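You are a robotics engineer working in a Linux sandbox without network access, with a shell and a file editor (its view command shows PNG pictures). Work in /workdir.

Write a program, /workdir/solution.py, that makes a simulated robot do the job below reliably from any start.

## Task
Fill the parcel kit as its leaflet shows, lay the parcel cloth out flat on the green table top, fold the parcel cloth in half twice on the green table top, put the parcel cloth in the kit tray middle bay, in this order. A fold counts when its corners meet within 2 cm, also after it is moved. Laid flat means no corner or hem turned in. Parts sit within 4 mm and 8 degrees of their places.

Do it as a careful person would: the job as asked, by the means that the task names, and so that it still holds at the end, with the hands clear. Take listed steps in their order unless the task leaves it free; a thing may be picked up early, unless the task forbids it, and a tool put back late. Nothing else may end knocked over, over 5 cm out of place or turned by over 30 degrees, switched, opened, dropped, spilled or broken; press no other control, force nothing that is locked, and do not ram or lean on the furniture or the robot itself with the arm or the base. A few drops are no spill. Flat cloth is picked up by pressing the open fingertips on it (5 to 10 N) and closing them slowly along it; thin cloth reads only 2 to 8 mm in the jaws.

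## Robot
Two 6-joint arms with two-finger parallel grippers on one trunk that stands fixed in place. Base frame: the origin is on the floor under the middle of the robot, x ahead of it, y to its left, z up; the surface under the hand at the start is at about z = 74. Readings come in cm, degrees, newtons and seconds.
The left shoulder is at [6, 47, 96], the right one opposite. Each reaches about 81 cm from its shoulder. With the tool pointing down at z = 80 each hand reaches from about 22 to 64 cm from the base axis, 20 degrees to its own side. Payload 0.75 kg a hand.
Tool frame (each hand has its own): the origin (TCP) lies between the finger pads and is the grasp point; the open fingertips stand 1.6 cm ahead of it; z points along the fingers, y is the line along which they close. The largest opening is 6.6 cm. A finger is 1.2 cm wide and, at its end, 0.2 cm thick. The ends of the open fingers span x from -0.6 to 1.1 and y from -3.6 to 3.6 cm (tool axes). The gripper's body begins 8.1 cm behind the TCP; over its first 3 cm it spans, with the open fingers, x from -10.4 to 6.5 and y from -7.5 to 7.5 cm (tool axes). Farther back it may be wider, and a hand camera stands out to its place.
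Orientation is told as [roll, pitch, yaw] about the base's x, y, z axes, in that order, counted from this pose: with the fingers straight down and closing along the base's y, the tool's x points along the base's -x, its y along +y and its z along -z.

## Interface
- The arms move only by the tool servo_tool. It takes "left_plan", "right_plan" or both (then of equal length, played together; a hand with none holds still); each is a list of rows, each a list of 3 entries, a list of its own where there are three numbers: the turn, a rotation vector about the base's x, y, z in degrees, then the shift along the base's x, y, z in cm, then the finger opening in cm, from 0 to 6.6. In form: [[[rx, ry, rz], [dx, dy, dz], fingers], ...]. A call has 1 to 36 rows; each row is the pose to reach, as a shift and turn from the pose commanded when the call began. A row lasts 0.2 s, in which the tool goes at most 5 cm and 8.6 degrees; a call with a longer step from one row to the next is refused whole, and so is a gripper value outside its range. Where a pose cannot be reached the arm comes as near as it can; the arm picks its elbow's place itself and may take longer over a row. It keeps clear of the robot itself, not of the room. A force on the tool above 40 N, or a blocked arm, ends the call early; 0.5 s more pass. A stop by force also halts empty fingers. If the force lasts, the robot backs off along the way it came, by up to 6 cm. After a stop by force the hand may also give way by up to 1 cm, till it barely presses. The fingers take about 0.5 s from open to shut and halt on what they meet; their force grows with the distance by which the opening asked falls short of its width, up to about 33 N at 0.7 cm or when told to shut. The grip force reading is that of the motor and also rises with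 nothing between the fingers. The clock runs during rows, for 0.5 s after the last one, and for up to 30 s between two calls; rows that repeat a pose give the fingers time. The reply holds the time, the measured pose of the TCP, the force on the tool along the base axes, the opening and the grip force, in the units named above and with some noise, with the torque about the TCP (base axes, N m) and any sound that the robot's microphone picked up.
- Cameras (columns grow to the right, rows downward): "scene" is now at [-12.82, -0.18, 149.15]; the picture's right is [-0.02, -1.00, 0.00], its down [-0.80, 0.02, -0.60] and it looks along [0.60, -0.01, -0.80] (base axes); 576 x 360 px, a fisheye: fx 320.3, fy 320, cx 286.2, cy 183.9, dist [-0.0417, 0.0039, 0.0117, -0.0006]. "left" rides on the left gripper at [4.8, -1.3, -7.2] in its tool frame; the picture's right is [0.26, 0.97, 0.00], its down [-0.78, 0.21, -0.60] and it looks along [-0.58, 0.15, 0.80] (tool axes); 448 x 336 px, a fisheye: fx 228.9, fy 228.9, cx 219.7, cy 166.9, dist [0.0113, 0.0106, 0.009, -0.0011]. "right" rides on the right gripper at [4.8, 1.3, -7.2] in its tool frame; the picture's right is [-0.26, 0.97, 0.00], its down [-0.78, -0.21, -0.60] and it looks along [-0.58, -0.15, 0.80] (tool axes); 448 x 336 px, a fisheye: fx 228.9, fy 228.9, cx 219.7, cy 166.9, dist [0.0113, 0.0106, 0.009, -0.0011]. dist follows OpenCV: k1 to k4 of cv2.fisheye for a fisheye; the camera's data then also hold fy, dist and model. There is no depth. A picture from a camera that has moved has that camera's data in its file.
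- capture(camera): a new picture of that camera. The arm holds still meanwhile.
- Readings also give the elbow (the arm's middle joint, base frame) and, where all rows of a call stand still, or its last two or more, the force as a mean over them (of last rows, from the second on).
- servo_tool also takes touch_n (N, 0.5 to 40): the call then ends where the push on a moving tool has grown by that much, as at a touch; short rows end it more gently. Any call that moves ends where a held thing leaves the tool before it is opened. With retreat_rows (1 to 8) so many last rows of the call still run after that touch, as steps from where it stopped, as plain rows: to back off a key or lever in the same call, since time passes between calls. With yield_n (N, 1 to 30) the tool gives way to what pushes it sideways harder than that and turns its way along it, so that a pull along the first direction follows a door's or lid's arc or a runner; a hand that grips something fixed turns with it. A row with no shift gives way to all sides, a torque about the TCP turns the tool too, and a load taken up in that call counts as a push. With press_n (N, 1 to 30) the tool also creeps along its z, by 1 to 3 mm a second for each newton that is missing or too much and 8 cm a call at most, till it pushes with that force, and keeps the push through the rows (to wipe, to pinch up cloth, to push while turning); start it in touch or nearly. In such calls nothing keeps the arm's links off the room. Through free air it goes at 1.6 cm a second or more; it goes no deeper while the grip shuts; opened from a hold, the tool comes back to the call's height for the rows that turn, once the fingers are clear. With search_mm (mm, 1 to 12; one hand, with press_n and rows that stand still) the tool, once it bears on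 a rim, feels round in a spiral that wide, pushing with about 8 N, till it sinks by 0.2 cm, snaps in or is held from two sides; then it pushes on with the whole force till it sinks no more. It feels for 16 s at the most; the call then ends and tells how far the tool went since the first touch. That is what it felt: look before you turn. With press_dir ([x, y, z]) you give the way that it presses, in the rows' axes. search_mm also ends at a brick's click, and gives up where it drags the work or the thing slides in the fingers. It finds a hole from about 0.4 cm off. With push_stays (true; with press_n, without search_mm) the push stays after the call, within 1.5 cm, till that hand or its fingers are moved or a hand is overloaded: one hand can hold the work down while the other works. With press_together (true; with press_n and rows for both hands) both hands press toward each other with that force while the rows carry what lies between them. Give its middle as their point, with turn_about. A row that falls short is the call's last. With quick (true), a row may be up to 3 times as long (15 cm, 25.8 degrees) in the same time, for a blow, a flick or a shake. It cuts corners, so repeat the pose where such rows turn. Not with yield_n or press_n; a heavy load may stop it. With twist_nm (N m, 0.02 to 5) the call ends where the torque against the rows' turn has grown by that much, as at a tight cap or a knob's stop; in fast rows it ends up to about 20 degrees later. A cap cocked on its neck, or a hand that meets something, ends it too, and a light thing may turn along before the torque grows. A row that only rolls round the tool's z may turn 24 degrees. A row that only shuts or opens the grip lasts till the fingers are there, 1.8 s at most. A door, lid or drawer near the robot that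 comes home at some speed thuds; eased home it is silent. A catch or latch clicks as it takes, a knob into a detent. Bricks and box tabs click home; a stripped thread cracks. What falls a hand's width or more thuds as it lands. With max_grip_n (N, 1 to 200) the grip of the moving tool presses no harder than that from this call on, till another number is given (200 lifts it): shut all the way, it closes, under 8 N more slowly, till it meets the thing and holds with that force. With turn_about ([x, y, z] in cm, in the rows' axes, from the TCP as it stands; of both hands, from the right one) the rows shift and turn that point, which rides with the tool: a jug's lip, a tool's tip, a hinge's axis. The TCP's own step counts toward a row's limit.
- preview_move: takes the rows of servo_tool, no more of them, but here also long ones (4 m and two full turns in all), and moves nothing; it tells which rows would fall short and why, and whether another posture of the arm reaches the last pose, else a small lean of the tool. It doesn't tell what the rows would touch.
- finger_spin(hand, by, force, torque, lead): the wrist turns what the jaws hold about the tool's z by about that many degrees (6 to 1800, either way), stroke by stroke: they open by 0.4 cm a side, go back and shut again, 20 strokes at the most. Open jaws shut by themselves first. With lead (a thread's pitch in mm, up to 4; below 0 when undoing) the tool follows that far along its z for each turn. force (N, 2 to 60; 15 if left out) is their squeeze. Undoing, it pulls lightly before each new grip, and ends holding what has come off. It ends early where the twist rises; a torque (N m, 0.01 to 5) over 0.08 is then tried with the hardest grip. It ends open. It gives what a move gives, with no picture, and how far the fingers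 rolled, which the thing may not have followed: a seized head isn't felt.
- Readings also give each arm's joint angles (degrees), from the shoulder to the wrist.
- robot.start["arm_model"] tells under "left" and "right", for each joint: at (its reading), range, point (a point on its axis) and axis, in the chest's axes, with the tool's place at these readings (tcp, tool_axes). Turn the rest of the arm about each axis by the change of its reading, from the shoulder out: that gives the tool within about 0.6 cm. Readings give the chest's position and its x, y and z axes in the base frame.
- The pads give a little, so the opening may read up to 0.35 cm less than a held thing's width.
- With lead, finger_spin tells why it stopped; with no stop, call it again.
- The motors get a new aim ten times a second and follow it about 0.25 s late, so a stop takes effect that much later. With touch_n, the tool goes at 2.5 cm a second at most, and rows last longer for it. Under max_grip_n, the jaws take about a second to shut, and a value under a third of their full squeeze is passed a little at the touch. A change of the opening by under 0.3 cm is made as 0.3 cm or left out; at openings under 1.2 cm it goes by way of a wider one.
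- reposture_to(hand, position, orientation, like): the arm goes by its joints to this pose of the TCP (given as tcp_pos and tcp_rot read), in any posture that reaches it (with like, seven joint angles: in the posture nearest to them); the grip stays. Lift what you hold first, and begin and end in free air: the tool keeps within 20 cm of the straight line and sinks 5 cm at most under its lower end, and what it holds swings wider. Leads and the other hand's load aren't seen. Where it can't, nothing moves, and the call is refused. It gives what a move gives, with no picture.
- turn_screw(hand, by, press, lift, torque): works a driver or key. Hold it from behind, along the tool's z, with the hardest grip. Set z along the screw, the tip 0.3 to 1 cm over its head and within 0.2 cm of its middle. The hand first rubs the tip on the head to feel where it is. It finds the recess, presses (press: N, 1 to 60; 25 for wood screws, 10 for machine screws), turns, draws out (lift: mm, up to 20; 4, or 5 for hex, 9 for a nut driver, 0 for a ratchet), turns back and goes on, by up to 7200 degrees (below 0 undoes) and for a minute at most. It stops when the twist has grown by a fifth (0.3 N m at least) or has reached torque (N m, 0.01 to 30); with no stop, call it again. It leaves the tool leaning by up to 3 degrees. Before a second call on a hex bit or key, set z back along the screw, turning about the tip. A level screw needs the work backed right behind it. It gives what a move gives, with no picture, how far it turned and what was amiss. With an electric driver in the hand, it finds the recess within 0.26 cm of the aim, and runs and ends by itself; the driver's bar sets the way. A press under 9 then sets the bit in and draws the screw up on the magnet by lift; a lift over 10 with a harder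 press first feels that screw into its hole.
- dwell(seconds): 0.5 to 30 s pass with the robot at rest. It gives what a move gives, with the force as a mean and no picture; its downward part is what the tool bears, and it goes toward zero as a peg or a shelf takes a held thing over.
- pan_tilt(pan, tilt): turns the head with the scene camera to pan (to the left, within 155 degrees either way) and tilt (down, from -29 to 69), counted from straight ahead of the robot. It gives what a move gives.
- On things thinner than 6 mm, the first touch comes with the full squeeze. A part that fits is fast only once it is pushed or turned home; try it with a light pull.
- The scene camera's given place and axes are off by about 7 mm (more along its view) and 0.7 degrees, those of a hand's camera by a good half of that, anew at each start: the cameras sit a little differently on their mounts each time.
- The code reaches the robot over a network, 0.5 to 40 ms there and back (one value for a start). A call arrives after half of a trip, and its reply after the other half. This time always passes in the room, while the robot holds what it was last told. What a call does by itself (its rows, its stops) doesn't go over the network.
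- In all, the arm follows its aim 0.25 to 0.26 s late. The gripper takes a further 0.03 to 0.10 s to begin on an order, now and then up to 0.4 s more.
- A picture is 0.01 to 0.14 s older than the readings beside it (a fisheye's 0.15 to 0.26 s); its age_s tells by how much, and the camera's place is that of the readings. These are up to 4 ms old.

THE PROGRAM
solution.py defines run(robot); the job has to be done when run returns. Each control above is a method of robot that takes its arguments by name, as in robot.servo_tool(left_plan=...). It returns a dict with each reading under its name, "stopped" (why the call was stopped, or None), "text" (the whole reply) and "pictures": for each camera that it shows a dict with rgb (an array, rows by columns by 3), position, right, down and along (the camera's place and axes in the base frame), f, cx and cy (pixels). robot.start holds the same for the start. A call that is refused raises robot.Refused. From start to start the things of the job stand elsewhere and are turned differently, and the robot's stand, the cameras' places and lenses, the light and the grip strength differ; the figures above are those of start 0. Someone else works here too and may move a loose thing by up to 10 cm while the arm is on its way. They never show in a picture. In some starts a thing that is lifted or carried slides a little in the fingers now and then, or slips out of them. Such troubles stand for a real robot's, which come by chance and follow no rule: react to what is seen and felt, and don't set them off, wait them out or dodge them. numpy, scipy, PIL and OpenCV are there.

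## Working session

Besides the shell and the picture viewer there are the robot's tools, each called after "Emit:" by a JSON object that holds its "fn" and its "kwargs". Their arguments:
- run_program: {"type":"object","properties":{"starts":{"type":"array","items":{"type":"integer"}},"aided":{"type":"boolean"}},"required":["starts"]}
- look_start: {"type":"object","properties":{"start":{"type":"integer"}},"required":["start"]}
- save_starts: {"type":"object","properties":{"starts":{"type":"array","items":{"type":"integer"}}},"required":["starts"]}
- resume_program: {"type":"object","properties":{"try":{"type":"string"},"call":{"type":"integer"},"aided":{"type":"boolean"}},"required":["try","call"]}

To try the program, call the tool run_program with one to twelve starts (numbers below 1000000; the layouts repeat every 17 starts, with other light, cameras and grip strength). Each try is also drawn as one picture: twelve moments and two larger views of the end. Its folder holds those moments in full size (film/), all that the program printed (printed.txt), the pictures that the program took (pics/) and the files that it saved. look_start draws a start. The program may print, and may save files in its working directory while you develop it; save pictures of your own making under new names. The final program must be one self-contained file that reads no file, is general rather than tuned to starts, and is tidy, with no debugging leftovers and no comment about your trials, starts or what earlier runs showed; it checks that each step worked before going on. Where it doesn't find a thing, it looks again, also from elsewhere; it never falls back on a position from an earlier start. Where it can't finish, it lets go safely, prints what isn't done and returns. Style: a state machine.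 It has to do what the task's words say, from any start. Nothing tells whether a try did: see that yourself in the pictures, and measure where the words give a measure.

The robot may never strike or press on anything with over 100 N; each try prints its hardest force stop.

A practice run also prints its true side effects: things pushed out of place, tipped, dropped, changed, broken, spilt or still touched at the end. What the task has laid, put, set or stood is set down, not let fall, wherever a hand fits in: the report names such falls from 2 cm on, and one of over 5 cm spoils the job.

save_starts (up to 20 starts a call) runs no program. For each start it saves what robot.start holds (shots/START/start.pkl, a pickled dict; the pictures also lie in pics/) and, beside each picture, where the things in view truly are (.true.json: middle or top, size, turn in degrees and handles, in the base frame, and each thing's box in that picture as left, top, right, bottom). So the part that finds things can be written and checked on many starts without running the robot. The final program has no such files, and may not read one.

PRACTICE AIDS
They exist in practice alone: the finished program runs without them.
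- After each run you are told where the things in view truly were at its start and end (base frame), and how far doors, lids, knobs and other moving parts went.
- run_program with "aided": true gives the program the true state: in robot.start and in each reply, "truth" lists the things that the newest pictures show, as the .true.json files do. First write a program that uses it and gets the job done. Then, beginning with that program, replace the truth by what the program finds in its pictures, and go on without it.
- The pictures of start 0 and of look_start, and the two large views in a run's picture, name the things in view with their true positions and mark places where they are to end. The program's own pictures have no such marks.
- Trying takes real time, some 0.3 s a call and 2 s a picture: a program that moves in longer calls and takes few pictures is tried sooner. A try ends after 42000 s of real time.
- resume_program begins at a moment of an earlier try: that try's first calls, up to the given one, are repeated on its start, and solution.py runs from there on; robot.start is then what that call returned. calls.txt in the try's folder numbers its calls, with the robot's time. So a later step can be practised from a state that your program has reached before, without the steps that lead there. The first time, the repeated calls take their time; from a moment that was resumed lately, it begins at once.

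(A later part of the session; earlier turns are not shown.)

```bash
cd /workdir; wc -l src/*.py; ls runs | tail -8
```

```text
## 29 Dec 01:45: 016 fold: hem between hands rolled back, leading finger in a loop dragged cloth. Building own offline cloth sim (dev/jit.py, dev/sim.py) to screen strategies.
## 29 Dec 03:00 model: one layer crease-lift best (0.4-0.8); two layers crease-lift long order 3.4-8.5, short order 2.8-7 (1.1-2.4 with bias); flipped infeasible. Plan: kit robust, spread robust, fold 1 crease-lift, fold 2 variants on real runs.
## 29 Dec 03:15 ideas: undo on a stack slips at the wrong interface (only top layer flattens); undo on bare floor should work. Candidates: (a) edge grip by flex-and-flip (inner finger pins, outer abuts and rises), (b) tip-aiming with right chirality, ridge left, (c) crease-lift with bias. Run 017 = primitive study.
   328 src/a_base.py
   571 src/b_vision.py
    58 src/c_calib.py
   316 src/d_rig.py
   288 src/e_find.py
   172 src/e_outline.py
   575 src/f_kit.py
   383 src/g_cloth.py
   674 src/h_cloth.py
   183 src/z_job.py
  3548 total
031_start162
031_start165
032_start179
032_start181
032_start182
032_start185
032_start196
032_start199
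```

```bash
cd /workdir; cat src/g_cloth.py
```

```text
# ---------------------------------------------------------------- handling cloth

PLY = 0.1
LEANS = np.array([np.zeros(3)] + [angle * axis for angle in (12, 24, 36, 48) for axis in ring(12)])
LEANED = np.array([rot(lean) for lean in LEANS])


def trailing(end, away, length, drag, slack=0.0):
    """Stops that lay hanging cloth down so that it trails from just short of end in the direction away.

    It hangs taut all the way, so its tail is dragged a little; any slack is piled up halfway along.
    """
    laid, dragged, piled = np.array([[-0.12, 0.04, 0.16, 0.33, 0.55, 0.78, 0.92], [0, 0.25, 0.6, 0.7, 0.8, 0.9, 0.97],
                                     [1, 1, 1, 1, 0, 0, 0]])[..., None]
    length -= slack
    return (end + (length * (1 - laid.clip(0)) ** 1.7 + drag * (1 - dragged)) * away
            + (length * (1 - laid) + slack * piled + 0.7) * Z)


def grazing(tips, length, run):
    """Stops that sweep hanging cloth ahead over the table, from so far before the place for its tips, and then lay it down."""
    ahead = np.r_[-run, 2.5 - run, np.array([0.11, 0.47, 0.77, 0.93, 1]) * (length + 0.5)]
    heights = np.r_[length + 5.2, length + 2.8, np.array([0.84, 0.6, 0.3, 0.1, 0]) * length + 0.7]
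    return tips + ahead[:, None] * X + heights[:, None] * Z


def upright_yaw(T):
    return heading(swing(T[:3, 2], -Z) @ T[:3, 1]) - 90


def contact(T):
    """The point of the shut fingertips that bears on the table at this pose, in the tool's axes."""
    return PAD - 0.85 * np.clip(T[..., 2, :1] / 0.2, -1, 1) * X


class Grab:
    """A pinch: the open fingertips stand about a point, and close along a heading, give or take the slack.

    The cloth is then taken through the stops, with the hand's spins about the vertical; a stop is a
    place for the fingertips in the air, or another grab on the table.
    """

    def __init__(self, point, closing, opening, slack=0):
        self.point, self.closing, self.opening, self.slack = point, closing, opening, slack
        self.draw, self.stops, self.spins = np.zeros(3), (), ()
        self.widths, self.force = (0.12, OPEN), 9

    def attitudes(self, yaw):
        """The orientations of the tool that serve at this yaw, and their costs."""
        pitches = np.arange(-48, 49, 4)
        return tool(yaw, pitches), (pitches / 28) ** 2

    def shutting(self, T, share):
        """The tool's pose when the fingers have shut by this share, if it stood at T with them open."""
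        return T

    def opening_out(self, T, share):
        """The tool's pose when the fingers have opened by this share, if it stood at T with them shut."""
        return shifted(T, -0.9 * share * self.draw)

    def vary(self, width):
        """Changes the grab after it has ended at a wrong width; tells how far that moves the shut fingers."""
        self.opening = min(self.opening + 0.4, OPEN)
        return np.zeros(3)

    @classmethod
    def skid(cls, points, closings, opening, slack=0):
        """A grab that is not shut, but slides on the table through these points."""
        grab, *stops = (cls(point, closing, opening, slack=slack) for point, closing in zip(points, closings))
        grab.stops, grab.spins = stops, np.array(closings[1:]) - closings[0]
        return grab


class Touch(Grab):
    """Fingertips that only bear on a point, so that the hand may lean any way."""

    def attitudes(self, yaw):
        return LEANED @ tool(yaw), (norm(LEANS) / 30) ** 2


class Ear:
    """A corner whose edges run along and across."""

    def __init__(self, tip, along, across):
        self.tip, self.axes = tip, np.array([along, across])


class Shove(Grab):
    """A pinch at an edge: the outer finger sets out so far inside an ear's edges, and shoves it to the inner one.

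    That one stands still, higher by the thickness of the cloth under it; the hand moves on by its draw.
    """

    def __init__(self, ear, margins, opening, thickness, widths=(0.12, OPEN)):
        self.along, self.across = ear.axes
        super().__init__(ear.tip + margins @ ear.axes + opening / 2 * self.along, heading(self.along), opening)
        self.draw, self.thickness, self.widths = opening / 2 * self.along, thickness, widths

    def heel(self, slope):
        return rot(np.degrees(slope) * np.cross(self.along, Z))

    def attitudes(self, yaw):
        R, costs = super().attitudes(yaw)
        return self.heel(self.thickness / self.opening) @ R, costs

    def fingertip(self, T, opening):
        """Where the outer fingertip bears; for an opening below zero, the inner one."""
        return apply(T, contact(T) - opening / 2 * np.sign(T[:3, 1] @ self.along) * Y)

    def rocked(self, T, opening, slope, place):
        """The pose that is steeper than T by this slope, and has that fingertip at this place."""
        return pose(place, self.heel(slope)) @ shifted(T, -self.fingertip(T, opening))

    def shutting(self, T, share):
        opening = max(self.opening * (1 - share), 2 * self.thickness)
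        slope = min(self.thickness * np.interp(share, (0, 0.6), (0.9, 1.35)) / opening, 0.24)
        return self.rocked(T, opening, slope - self.thickness / self.opening,
                           self.fingertip(T, self.opening) + (self.opening - opening) * self.along)

    def vary(self, width):
        wider, shift = (-0.5, -0.5 * self.along) if width > self.widths[1] else (0.3, 0.6 * self.across)
        self.opening = min(self.opening + wider, OPEN)
        self.draw = self.opening / 2 * self.along
        return shift


class Hands:
    """Pinches cloth with one hand or both, carries it and lays it down."""

    def __init__(self, rig, cloth):
        self.rig, self.cloth = rig, cloth

    @property
    def holding(self):
        return [arm for arm in self.rig.arms if arm.grip == 0 and not arm.load and arm.width > 0.07]

    # ------------------------------------------------------------ planning

    def stances(self, arm, stop, yaw):
        """Poses and costs at a stop, for a hand that comes with about this yaw."""
        if isinstance(stop, Grab):
            _, poses, costs = zip(*self.footings(arm, stop, yaw + wrap(stop.closing + 90 - yaw, 180)))
            return np.concatenate(poses), np.concatenate(costs)
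        R = LEANED @ tool(yaw)
        poses = pose(stop - R @ PAD, R)
        return poses, (norm(LEANS) / 30) ** 2 + self.rig.effort(arm, poses, poses, 1.5, [self.cloth])

    def footings(self, arm, grab, yaw):
        """For each yaw about this one: that yaw, and poses and costs for the shut fingers."""
        for off in range(-grab.slack, grab.slack + 1, 15):
            R, costs = grab.attitudes(yaw + off)
            poses = pose(grab.point, R) @ pose(-contact(R))
            poses[:, 2, 3] += grab.point[2] - lowest_tip(poses, grab.opening)
            efforts = self.rig.effort(arm, poses, shifted(poses, 5 * Z), grab.opening, [self.cloth])
            if grab.draw.any():
                poses = shifted(poses, grab.draw)
                efforts = np.maximum(efforts, self.rig.effort(arm, poses, poses, 1.5, [self.cloth]))
            yield yaw + off, poses, costs + (off / 25) ** 2 + efforts

    def pinches(self, arm, grab):
        return [entry for flip in (-90, 90) for entry in self.footings(arm, grab, grab.closing + flip)
                if np.isfinite(entry[2]).any()]

    def ease(self, arm, grab):
        return min((costs.min() for _, _, costs in self.pinches(arm, grab)), default=np.inf)

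    def courses(self, arm, grab):
        """For each yaw at which the hand can pinch: the poses and costs at the pinch and at each stop."""
        for yaw, poses, costs in self.pinches(arm, grab):
            course = [(poses, costs)]
            for stop, spin in zip(grab.stops, grab.spins):
                course.append(self.stances(arm, stop, yaw + spin))
                if not np.isfinite(course[-1][1]).any():
                    break
            else:
                yield course

    def together(self, choices, before):
        """The cheapest cost and poses, one of each hand's choices, that keep the hands apart."""
        ranked = []
        for arm, (poses, costs) in choices.items():
            if before:
                jumps = np.abs(arm.ik(poses)[0] - arm.ik(before[arm])[0]).max(1)
                costs = np.where(jumps < 150, costs + norm(poses[:, :3, 2] - before[arm][:3, 2]), np.inf)
            best = np.argsort(costs)[:min(28, np.isfinite(costs).sum())]
            centres, radii = arm.balls(poses[best], 2.5)
            ranked.append([(costs[k], poses[k], (own, radii)) for k, own in zip(best, centres)])
        for entries in sorted(itertools.product(*ranked), key=lambda entries: sum(e[0] for e in entries)):
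            if len(entries) == 1 or apart(entries[0][2], entries[1][2]) > 2.0:
                return sum(e[0] for e in entries), {arm: e[1] for arm, e in zip(choices, entries)}
        return np.inf, None

    def plan(self, grabs):
        """The cost, and the hands' poses at the pinch and at each stop."""
        def least(courses):
            return sum(costs.min() * (0.2 if k else 1) for course in courses for k, (_, costs) in enumerate(course))

        best = (np.inf, None)
        options = itertools.product(*(list(self.courses(arm, grab)) for arm, grab in grabs.items()))
        for courses in sorted(options, key=least)[:25]:
            total, plan = 0, []
            for choices in zip(*courses):
                if max(total, least(courses)) < best[0]:
                    cost, poses = self.together(dict(zip(grabs, choices)), plan and plan[-1])
                    total += cost * (0.2 if plan else 1)
                    plan.append(poses)
            if len(plan) == len(courses[0]) and total < best[0]:
                best = (total, plan)
        return best

    def onward(self, stops):
        """The poses that take the hands on through these stops; None if there are none."""
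        plan = [{arm: arm.tcp for arm in stops}]
        for own in zip(*stops.values()):
            choices = {arm: self.stances(arm, stop, upright_yaw(arm.tcp)) for arm, stop in zip(stops, own)}
            plan.append(self.together(choices, plan[-1])[1])
            if not plan[-1]:
                return None
        return plan[1:]

    # ------------------------------------------------------------ moving

    def staging(self, arm, T, away):
        """A pose in free air, farther from the other hand, from which the tool glides to T."""
        poses = np.array([shifted(T, 1.5 * away + back * unit(arm.shoulder - pos(T)) + up * Z)
                          for back, up in ((5, 3), (5, 8), (2.5, 8), (0, 8))] + [T])
        ways = np.array([shifted(T, share * (pos(poses) - pos(T))) for share in (1, 0.7, 0.4)])
        gaps = self.rig.clearance(arm, ways.reshape(-1, 4, 4), alone=True).reshape(3, -1) + [[0], [0.5], [1]]
        return poses[np.where(arm.ik(poses)[1] > 0, np.minimum(gaps.min(0), 2.0), -np.inf).argmax()]

    def hover(self, grabs, poses):
        """Brings the hands over the places where their grabs begin, and parks a hand that has none."""
        for arm in poses:
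            arm.grip = grabs[arm].opening
        above = {arm: shifted(T, 5 * Z - grabs[arm].draw) for arm, T in poses.items()}
        goals = {arm: arm.park for arm in self.rig.arms if norm(pos(arm.tcp) - pos(arm.park)) > 3} | above
        crowded = len(above) == 2 and apart(*(arm.balls(T, OPEN) for arm, T in above.items())) < 7
        if crowded:
            middle = np.mean([pos(T) for T in above.values()], 0)
            goals = {arm: self.staging(arm, T, unit(pos(T) - middle)) for arm, T in above.items()}
        self.rig.go_all(goals)
        if crowded:
            self.rig.glide({arm: [T] for arm, T in above.items()})

    def press(self, poses, force):
        """Presses the fingertips down at these poses; gives the poses at which they bear."""
        def push(poses):
            self.rig.must({arm: np.array([arm.pressing(arm.ik(T)[0], share * force) for share in (0, 0.4, 0.8, 1)])
                           for arm, T in poses.items()}, free=False, cloth=True)

        self.rig.glide({arm: [shifted(T, 0.3 * Z)] for arm, T in poses.items()}, 0.6, free=False, cloth=True)
        push(poses)
        gaps = {arm: arm.tcp[2, 3] - T[2, 3] for arm, T in poses.items()}
        others = {arm: shifted(poses[arm], (gap - 0.07 * (gap > 0)) * Z) for arm, gap in gaps.items() if not -0.2 < gap < 0.16}
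        if others:
            push(others)
        log('pressed', [(pos(a.tcp) - pos(T), a.force, a.tcp[2, 1] * 57, a.tcp[2, 0] * 57) for a, T in poses.items()])  # DBG
        return poses | others

    def stroke(self, poses, ways, openings, force):
        """Presses the fingertips down and takes them along their ways, while they slowly go to these openings."""
        poses = self.press(poses, force)
        rows = int(max(abs(openings[arm] - arm.width) for arm in poses) / 0.35) + 1
        paths = {arm: np.array([arm.pressing(arm.ik(ways[arm](T, share))[0], force)
                                for share in np.linspace(0, 1, rows + 1)[1:]]) for arm, T in poses.items()}
        self.rig.must(paths, free=False, openings=openings, cloth=True, max_grip_n=200)
        log('stroked', [(pos(a.tcp) - pos(ways[a](T, 1)), a.force, a.width) for a, T in poses.items()])  # DBG

    def level(self, shoves, poses):
        """Feels for the table with the outer fingers and for the cloth with the inner ones; gives the poses at which both bear."""
        felt = {arm: [] for arm in poses}
        for side in (1, -1):
            openings = {arm: side * arm.width for arm in poses}
            self.press({arm: shoves[arm].rocked(T, openings[arm], 0.09 * side, shoves[arm].fingertip(T, openings[arm]))
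                        for arm, T in poses.items()}, 5)
            for arm, T in poses.items():
                felt[arm].append((shoves[arm].fingertip(arm.tcp, openings[arm]) - shoves[arm].fingertip(T, openings[arm]))[2])
        log('level', [(a.name, shoves[a].thickness, 'table', felt[a][0], 'rise', shoves[a].thickness + felt[a][1] - felt[a][0]) for a in poses])  # DBG
        return {arm: shoves[arm].rocked(poses[arm], arm.width, np.clip(inner - outer, -0.25, 0.25) / arm.width,
                                        shoves[arm].fingertip(poses[arm], arm.width) + outer * Z)
                for arm, (outer, inner) in felt.items()}

    def drag(self, plan, force):
        """Presses the fingertips on the cloth at the plan's first poses, and slides it along through the others."""
        self.press(plan[0], force)
        for before, poses in zip(plan, plan[1:]):
            self.rig.glide({arm: [shifted(T, (arm.tcp - before[arm])[2, 3] * Z)] for arm, T in poses.items()},
                           1.8, force, free=False, cloth=True)
            log('dragged', [(pos(a.tcp) - pos(T), a.force, np.degrees(np.arccos(-T[2, 2]))) for a, T in poses.items()])  # DBG
        self.lift(plan[0], 7)

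    def topple(self, arm, T, way):
        """Feels for the table so far outside T, and sweeps the shut fingertips in from there, just above it."""
        self.rig.glide({arm: [shifted(T, way + 3 * Z)]})
        T = self.press({arm: shifted(T, way)}, 5)[arm]
        sweep = [shifted(T, height * Z - share * way) for share, height in ((0.22, 0.45), (0.5, 0.95), (0.8, 1.1), (1, 0.7))]
        for S in sweep[:-1]:  # DBG
            self.rig.glide({arm: [S]}, 0.7, free=False, cloth=True); log('toppling', pos(arm.tcp) - pos(T), pos(S) - pos(T)); dbg.status('toppling')  # DBG
        sweep = sweep[-1:]  # DBG
        self.rig.glide({arm: sweep}, 0.7, free=False, cloth=True)
        log('toppling', pos(arm.tcp) - pos(T)); dbg.status('toppled')  # DBG

    def lift(self, arms, height):
        """Raises the fingertips to this height, whether or not the pleats stay in them."""
        self.rig.glide({arm: [shifted(arm.tcp, (TABLE + height - lowest_tip(arm.tcp)) * Z)] for arm in arms},
                       0.9, free=False, cloth=True)

    def take(self, grabs, poses):
        """Pinches until each hand holds cloth as thick as its grab is to catch."""
        for attempt in range(4):
            starts = {arm: shifted(T, -grabs[arm].draw) for arm, T in poses.items()}
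            self.rig.glide({arm: [shifted(T, Z)] for arm, T in starts.items()})
            if all(isinstance(grab, Shove) for grab in grabs.values()):
                starts = self.level(grabs, starts)
            self.stroke(starts, {arm: grabs[arm].shutting for arm in poses}, dict.fromkeys(poses, 0),
                        attempt + max(grabs[arm].force for arm in poses))
            self.lift(poses, 2.0)
            log('lifted', attempt, [(a.name, grabs[a].opening, a.width) for a in poses]); dbg.shots(self, 'pinched')  # DBG
            poses = {arm: T for arm, T in poses.items() if arm.width < 0.07
                     or attempt < 2 and not grabs[arm].widths[0] <= arm.width <= grabs[arm].widths[1]}
            if not poses:
                return
            widths = {arm: arm.width for arm in poses}
            if any(grabs[arm].draw.any() for arm in poses):
                self.undo(grabs, poses)
            poses = {arm: shifted(T, grabs[arm].vary(widths[arm])) for arm, T in poses.items()}
            self.rig.fingers({arm: grabs[arm].opening for arm in poses})
        raise Retry("a pinch caught no cloth")

    def carry(self, plan, step=2.0, free=False):
        if not plan:
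            raise Retry("the hands cannot carry the cloth that way")
        self.rig.glide({arm: [poses[arm] for poses in plan] for arm in plan[0]}, step, free=free, cloth=True)
        if len(self.holding) < len(plan[0]):
            raise Retry("the cloth has left the fingers")

    def stretch(self, poses):
        """Draws the hands apart along y until the cloth holds them back; tells how far apart they are then."""
        (left, right), lags = self.rig.arms, []
        for _ in range(22):
            poses = {left: shifted(poses[left], 0.8 * Y), right: shifted(poses[right], -0.8 * Y)}
            self.carry([poses], 1.0)
            span = norm(apply(left.tcp, PAD) - apply(right.tcp, PAD))
            lags.append((poses[left] - poses[right] - left.tcp + right.tcp)[1, 3])
            if lags[-1] > min(lags) + 0.8 or span > 41:
                break
        log('stretch', span, lags)  # DBG
        return span

    def undo(self, grabs, poses):
        """Opens the fingers while they press, which smooths the cloth between them."""
        self.stroke(poses, {arm: grabs[arm].opening_out for arm in poses}, {arm: grabs[arm].opening for arm in poses}, 6)
        self.lift(poses, 1.8)

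    def lay(self, grabs, plan):
        """Carries the cloth along the plan, undoes the pinches at its end, and draws the hands back."""
        self.carry(plan and plan[:-1] + [{arm: shifted(T, up * Z) for arm, T in plan[-1].items()} for up in (2.4, 0.9)], 1.7)
        dbg.shots(self, 'landing')  # DBG
        self.undo(grabs, plan[-1])
        self.rig.glide({arm: [shifted(arm.tcp, 7 * Z)] for arm in grabs})

    def loosen(self, arms, opening, move, way_out):
        """Opens the fingers a little while the hands make a small move, and draws them out of the cloth."""
        self.rig.glide({arm: [shifted(arm.tcp, move)] for arm in arms}, norm(move) / 4, free=False, cloth=True,
                       openings=dict.fromkeys(arms, opening))
        self.rig.glide({arm: [shifted(arm.tcp, way_out + onward) for onward in (0, 6 * Z + 2 * unit(arm.shoulder - pos(arm.tcp)))]
                        for arm in arms}, 1.2, free=False, cloth=True)

    def wipe(self, arm, shoves):
        """Smooths ears outward where the hand reaches them: the inner finger pins the cloth while the other sweeps over it."""
        for shove in shoves:
            plan = self.onward({arm: [shove]})
            log('wipe', shove.point[:2], plan and plan[0][arm])  # DBG
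            if plan:
                self.rig.glide({arm: [shifted(plan[0][arm], 3.5 * Z)]}, 1.5, openings={arm: 0.9})
                self.stroke(plan[0], {arm: shove.opening_out}, {arm: OPEN}, 5)
                self.lift([arm], 8)
                dbg.status('wiped')  # DBG

    def release(self, arms):
        self.rig.fingers({arm: 4.0 for arm in arms}, step=1.5)
        self.rig.glide({arm: [shifted(arm.tcp, 2 * Z), shifted(arm.tcp, 9 * Z)] for arm in arms}, 1.8)
```

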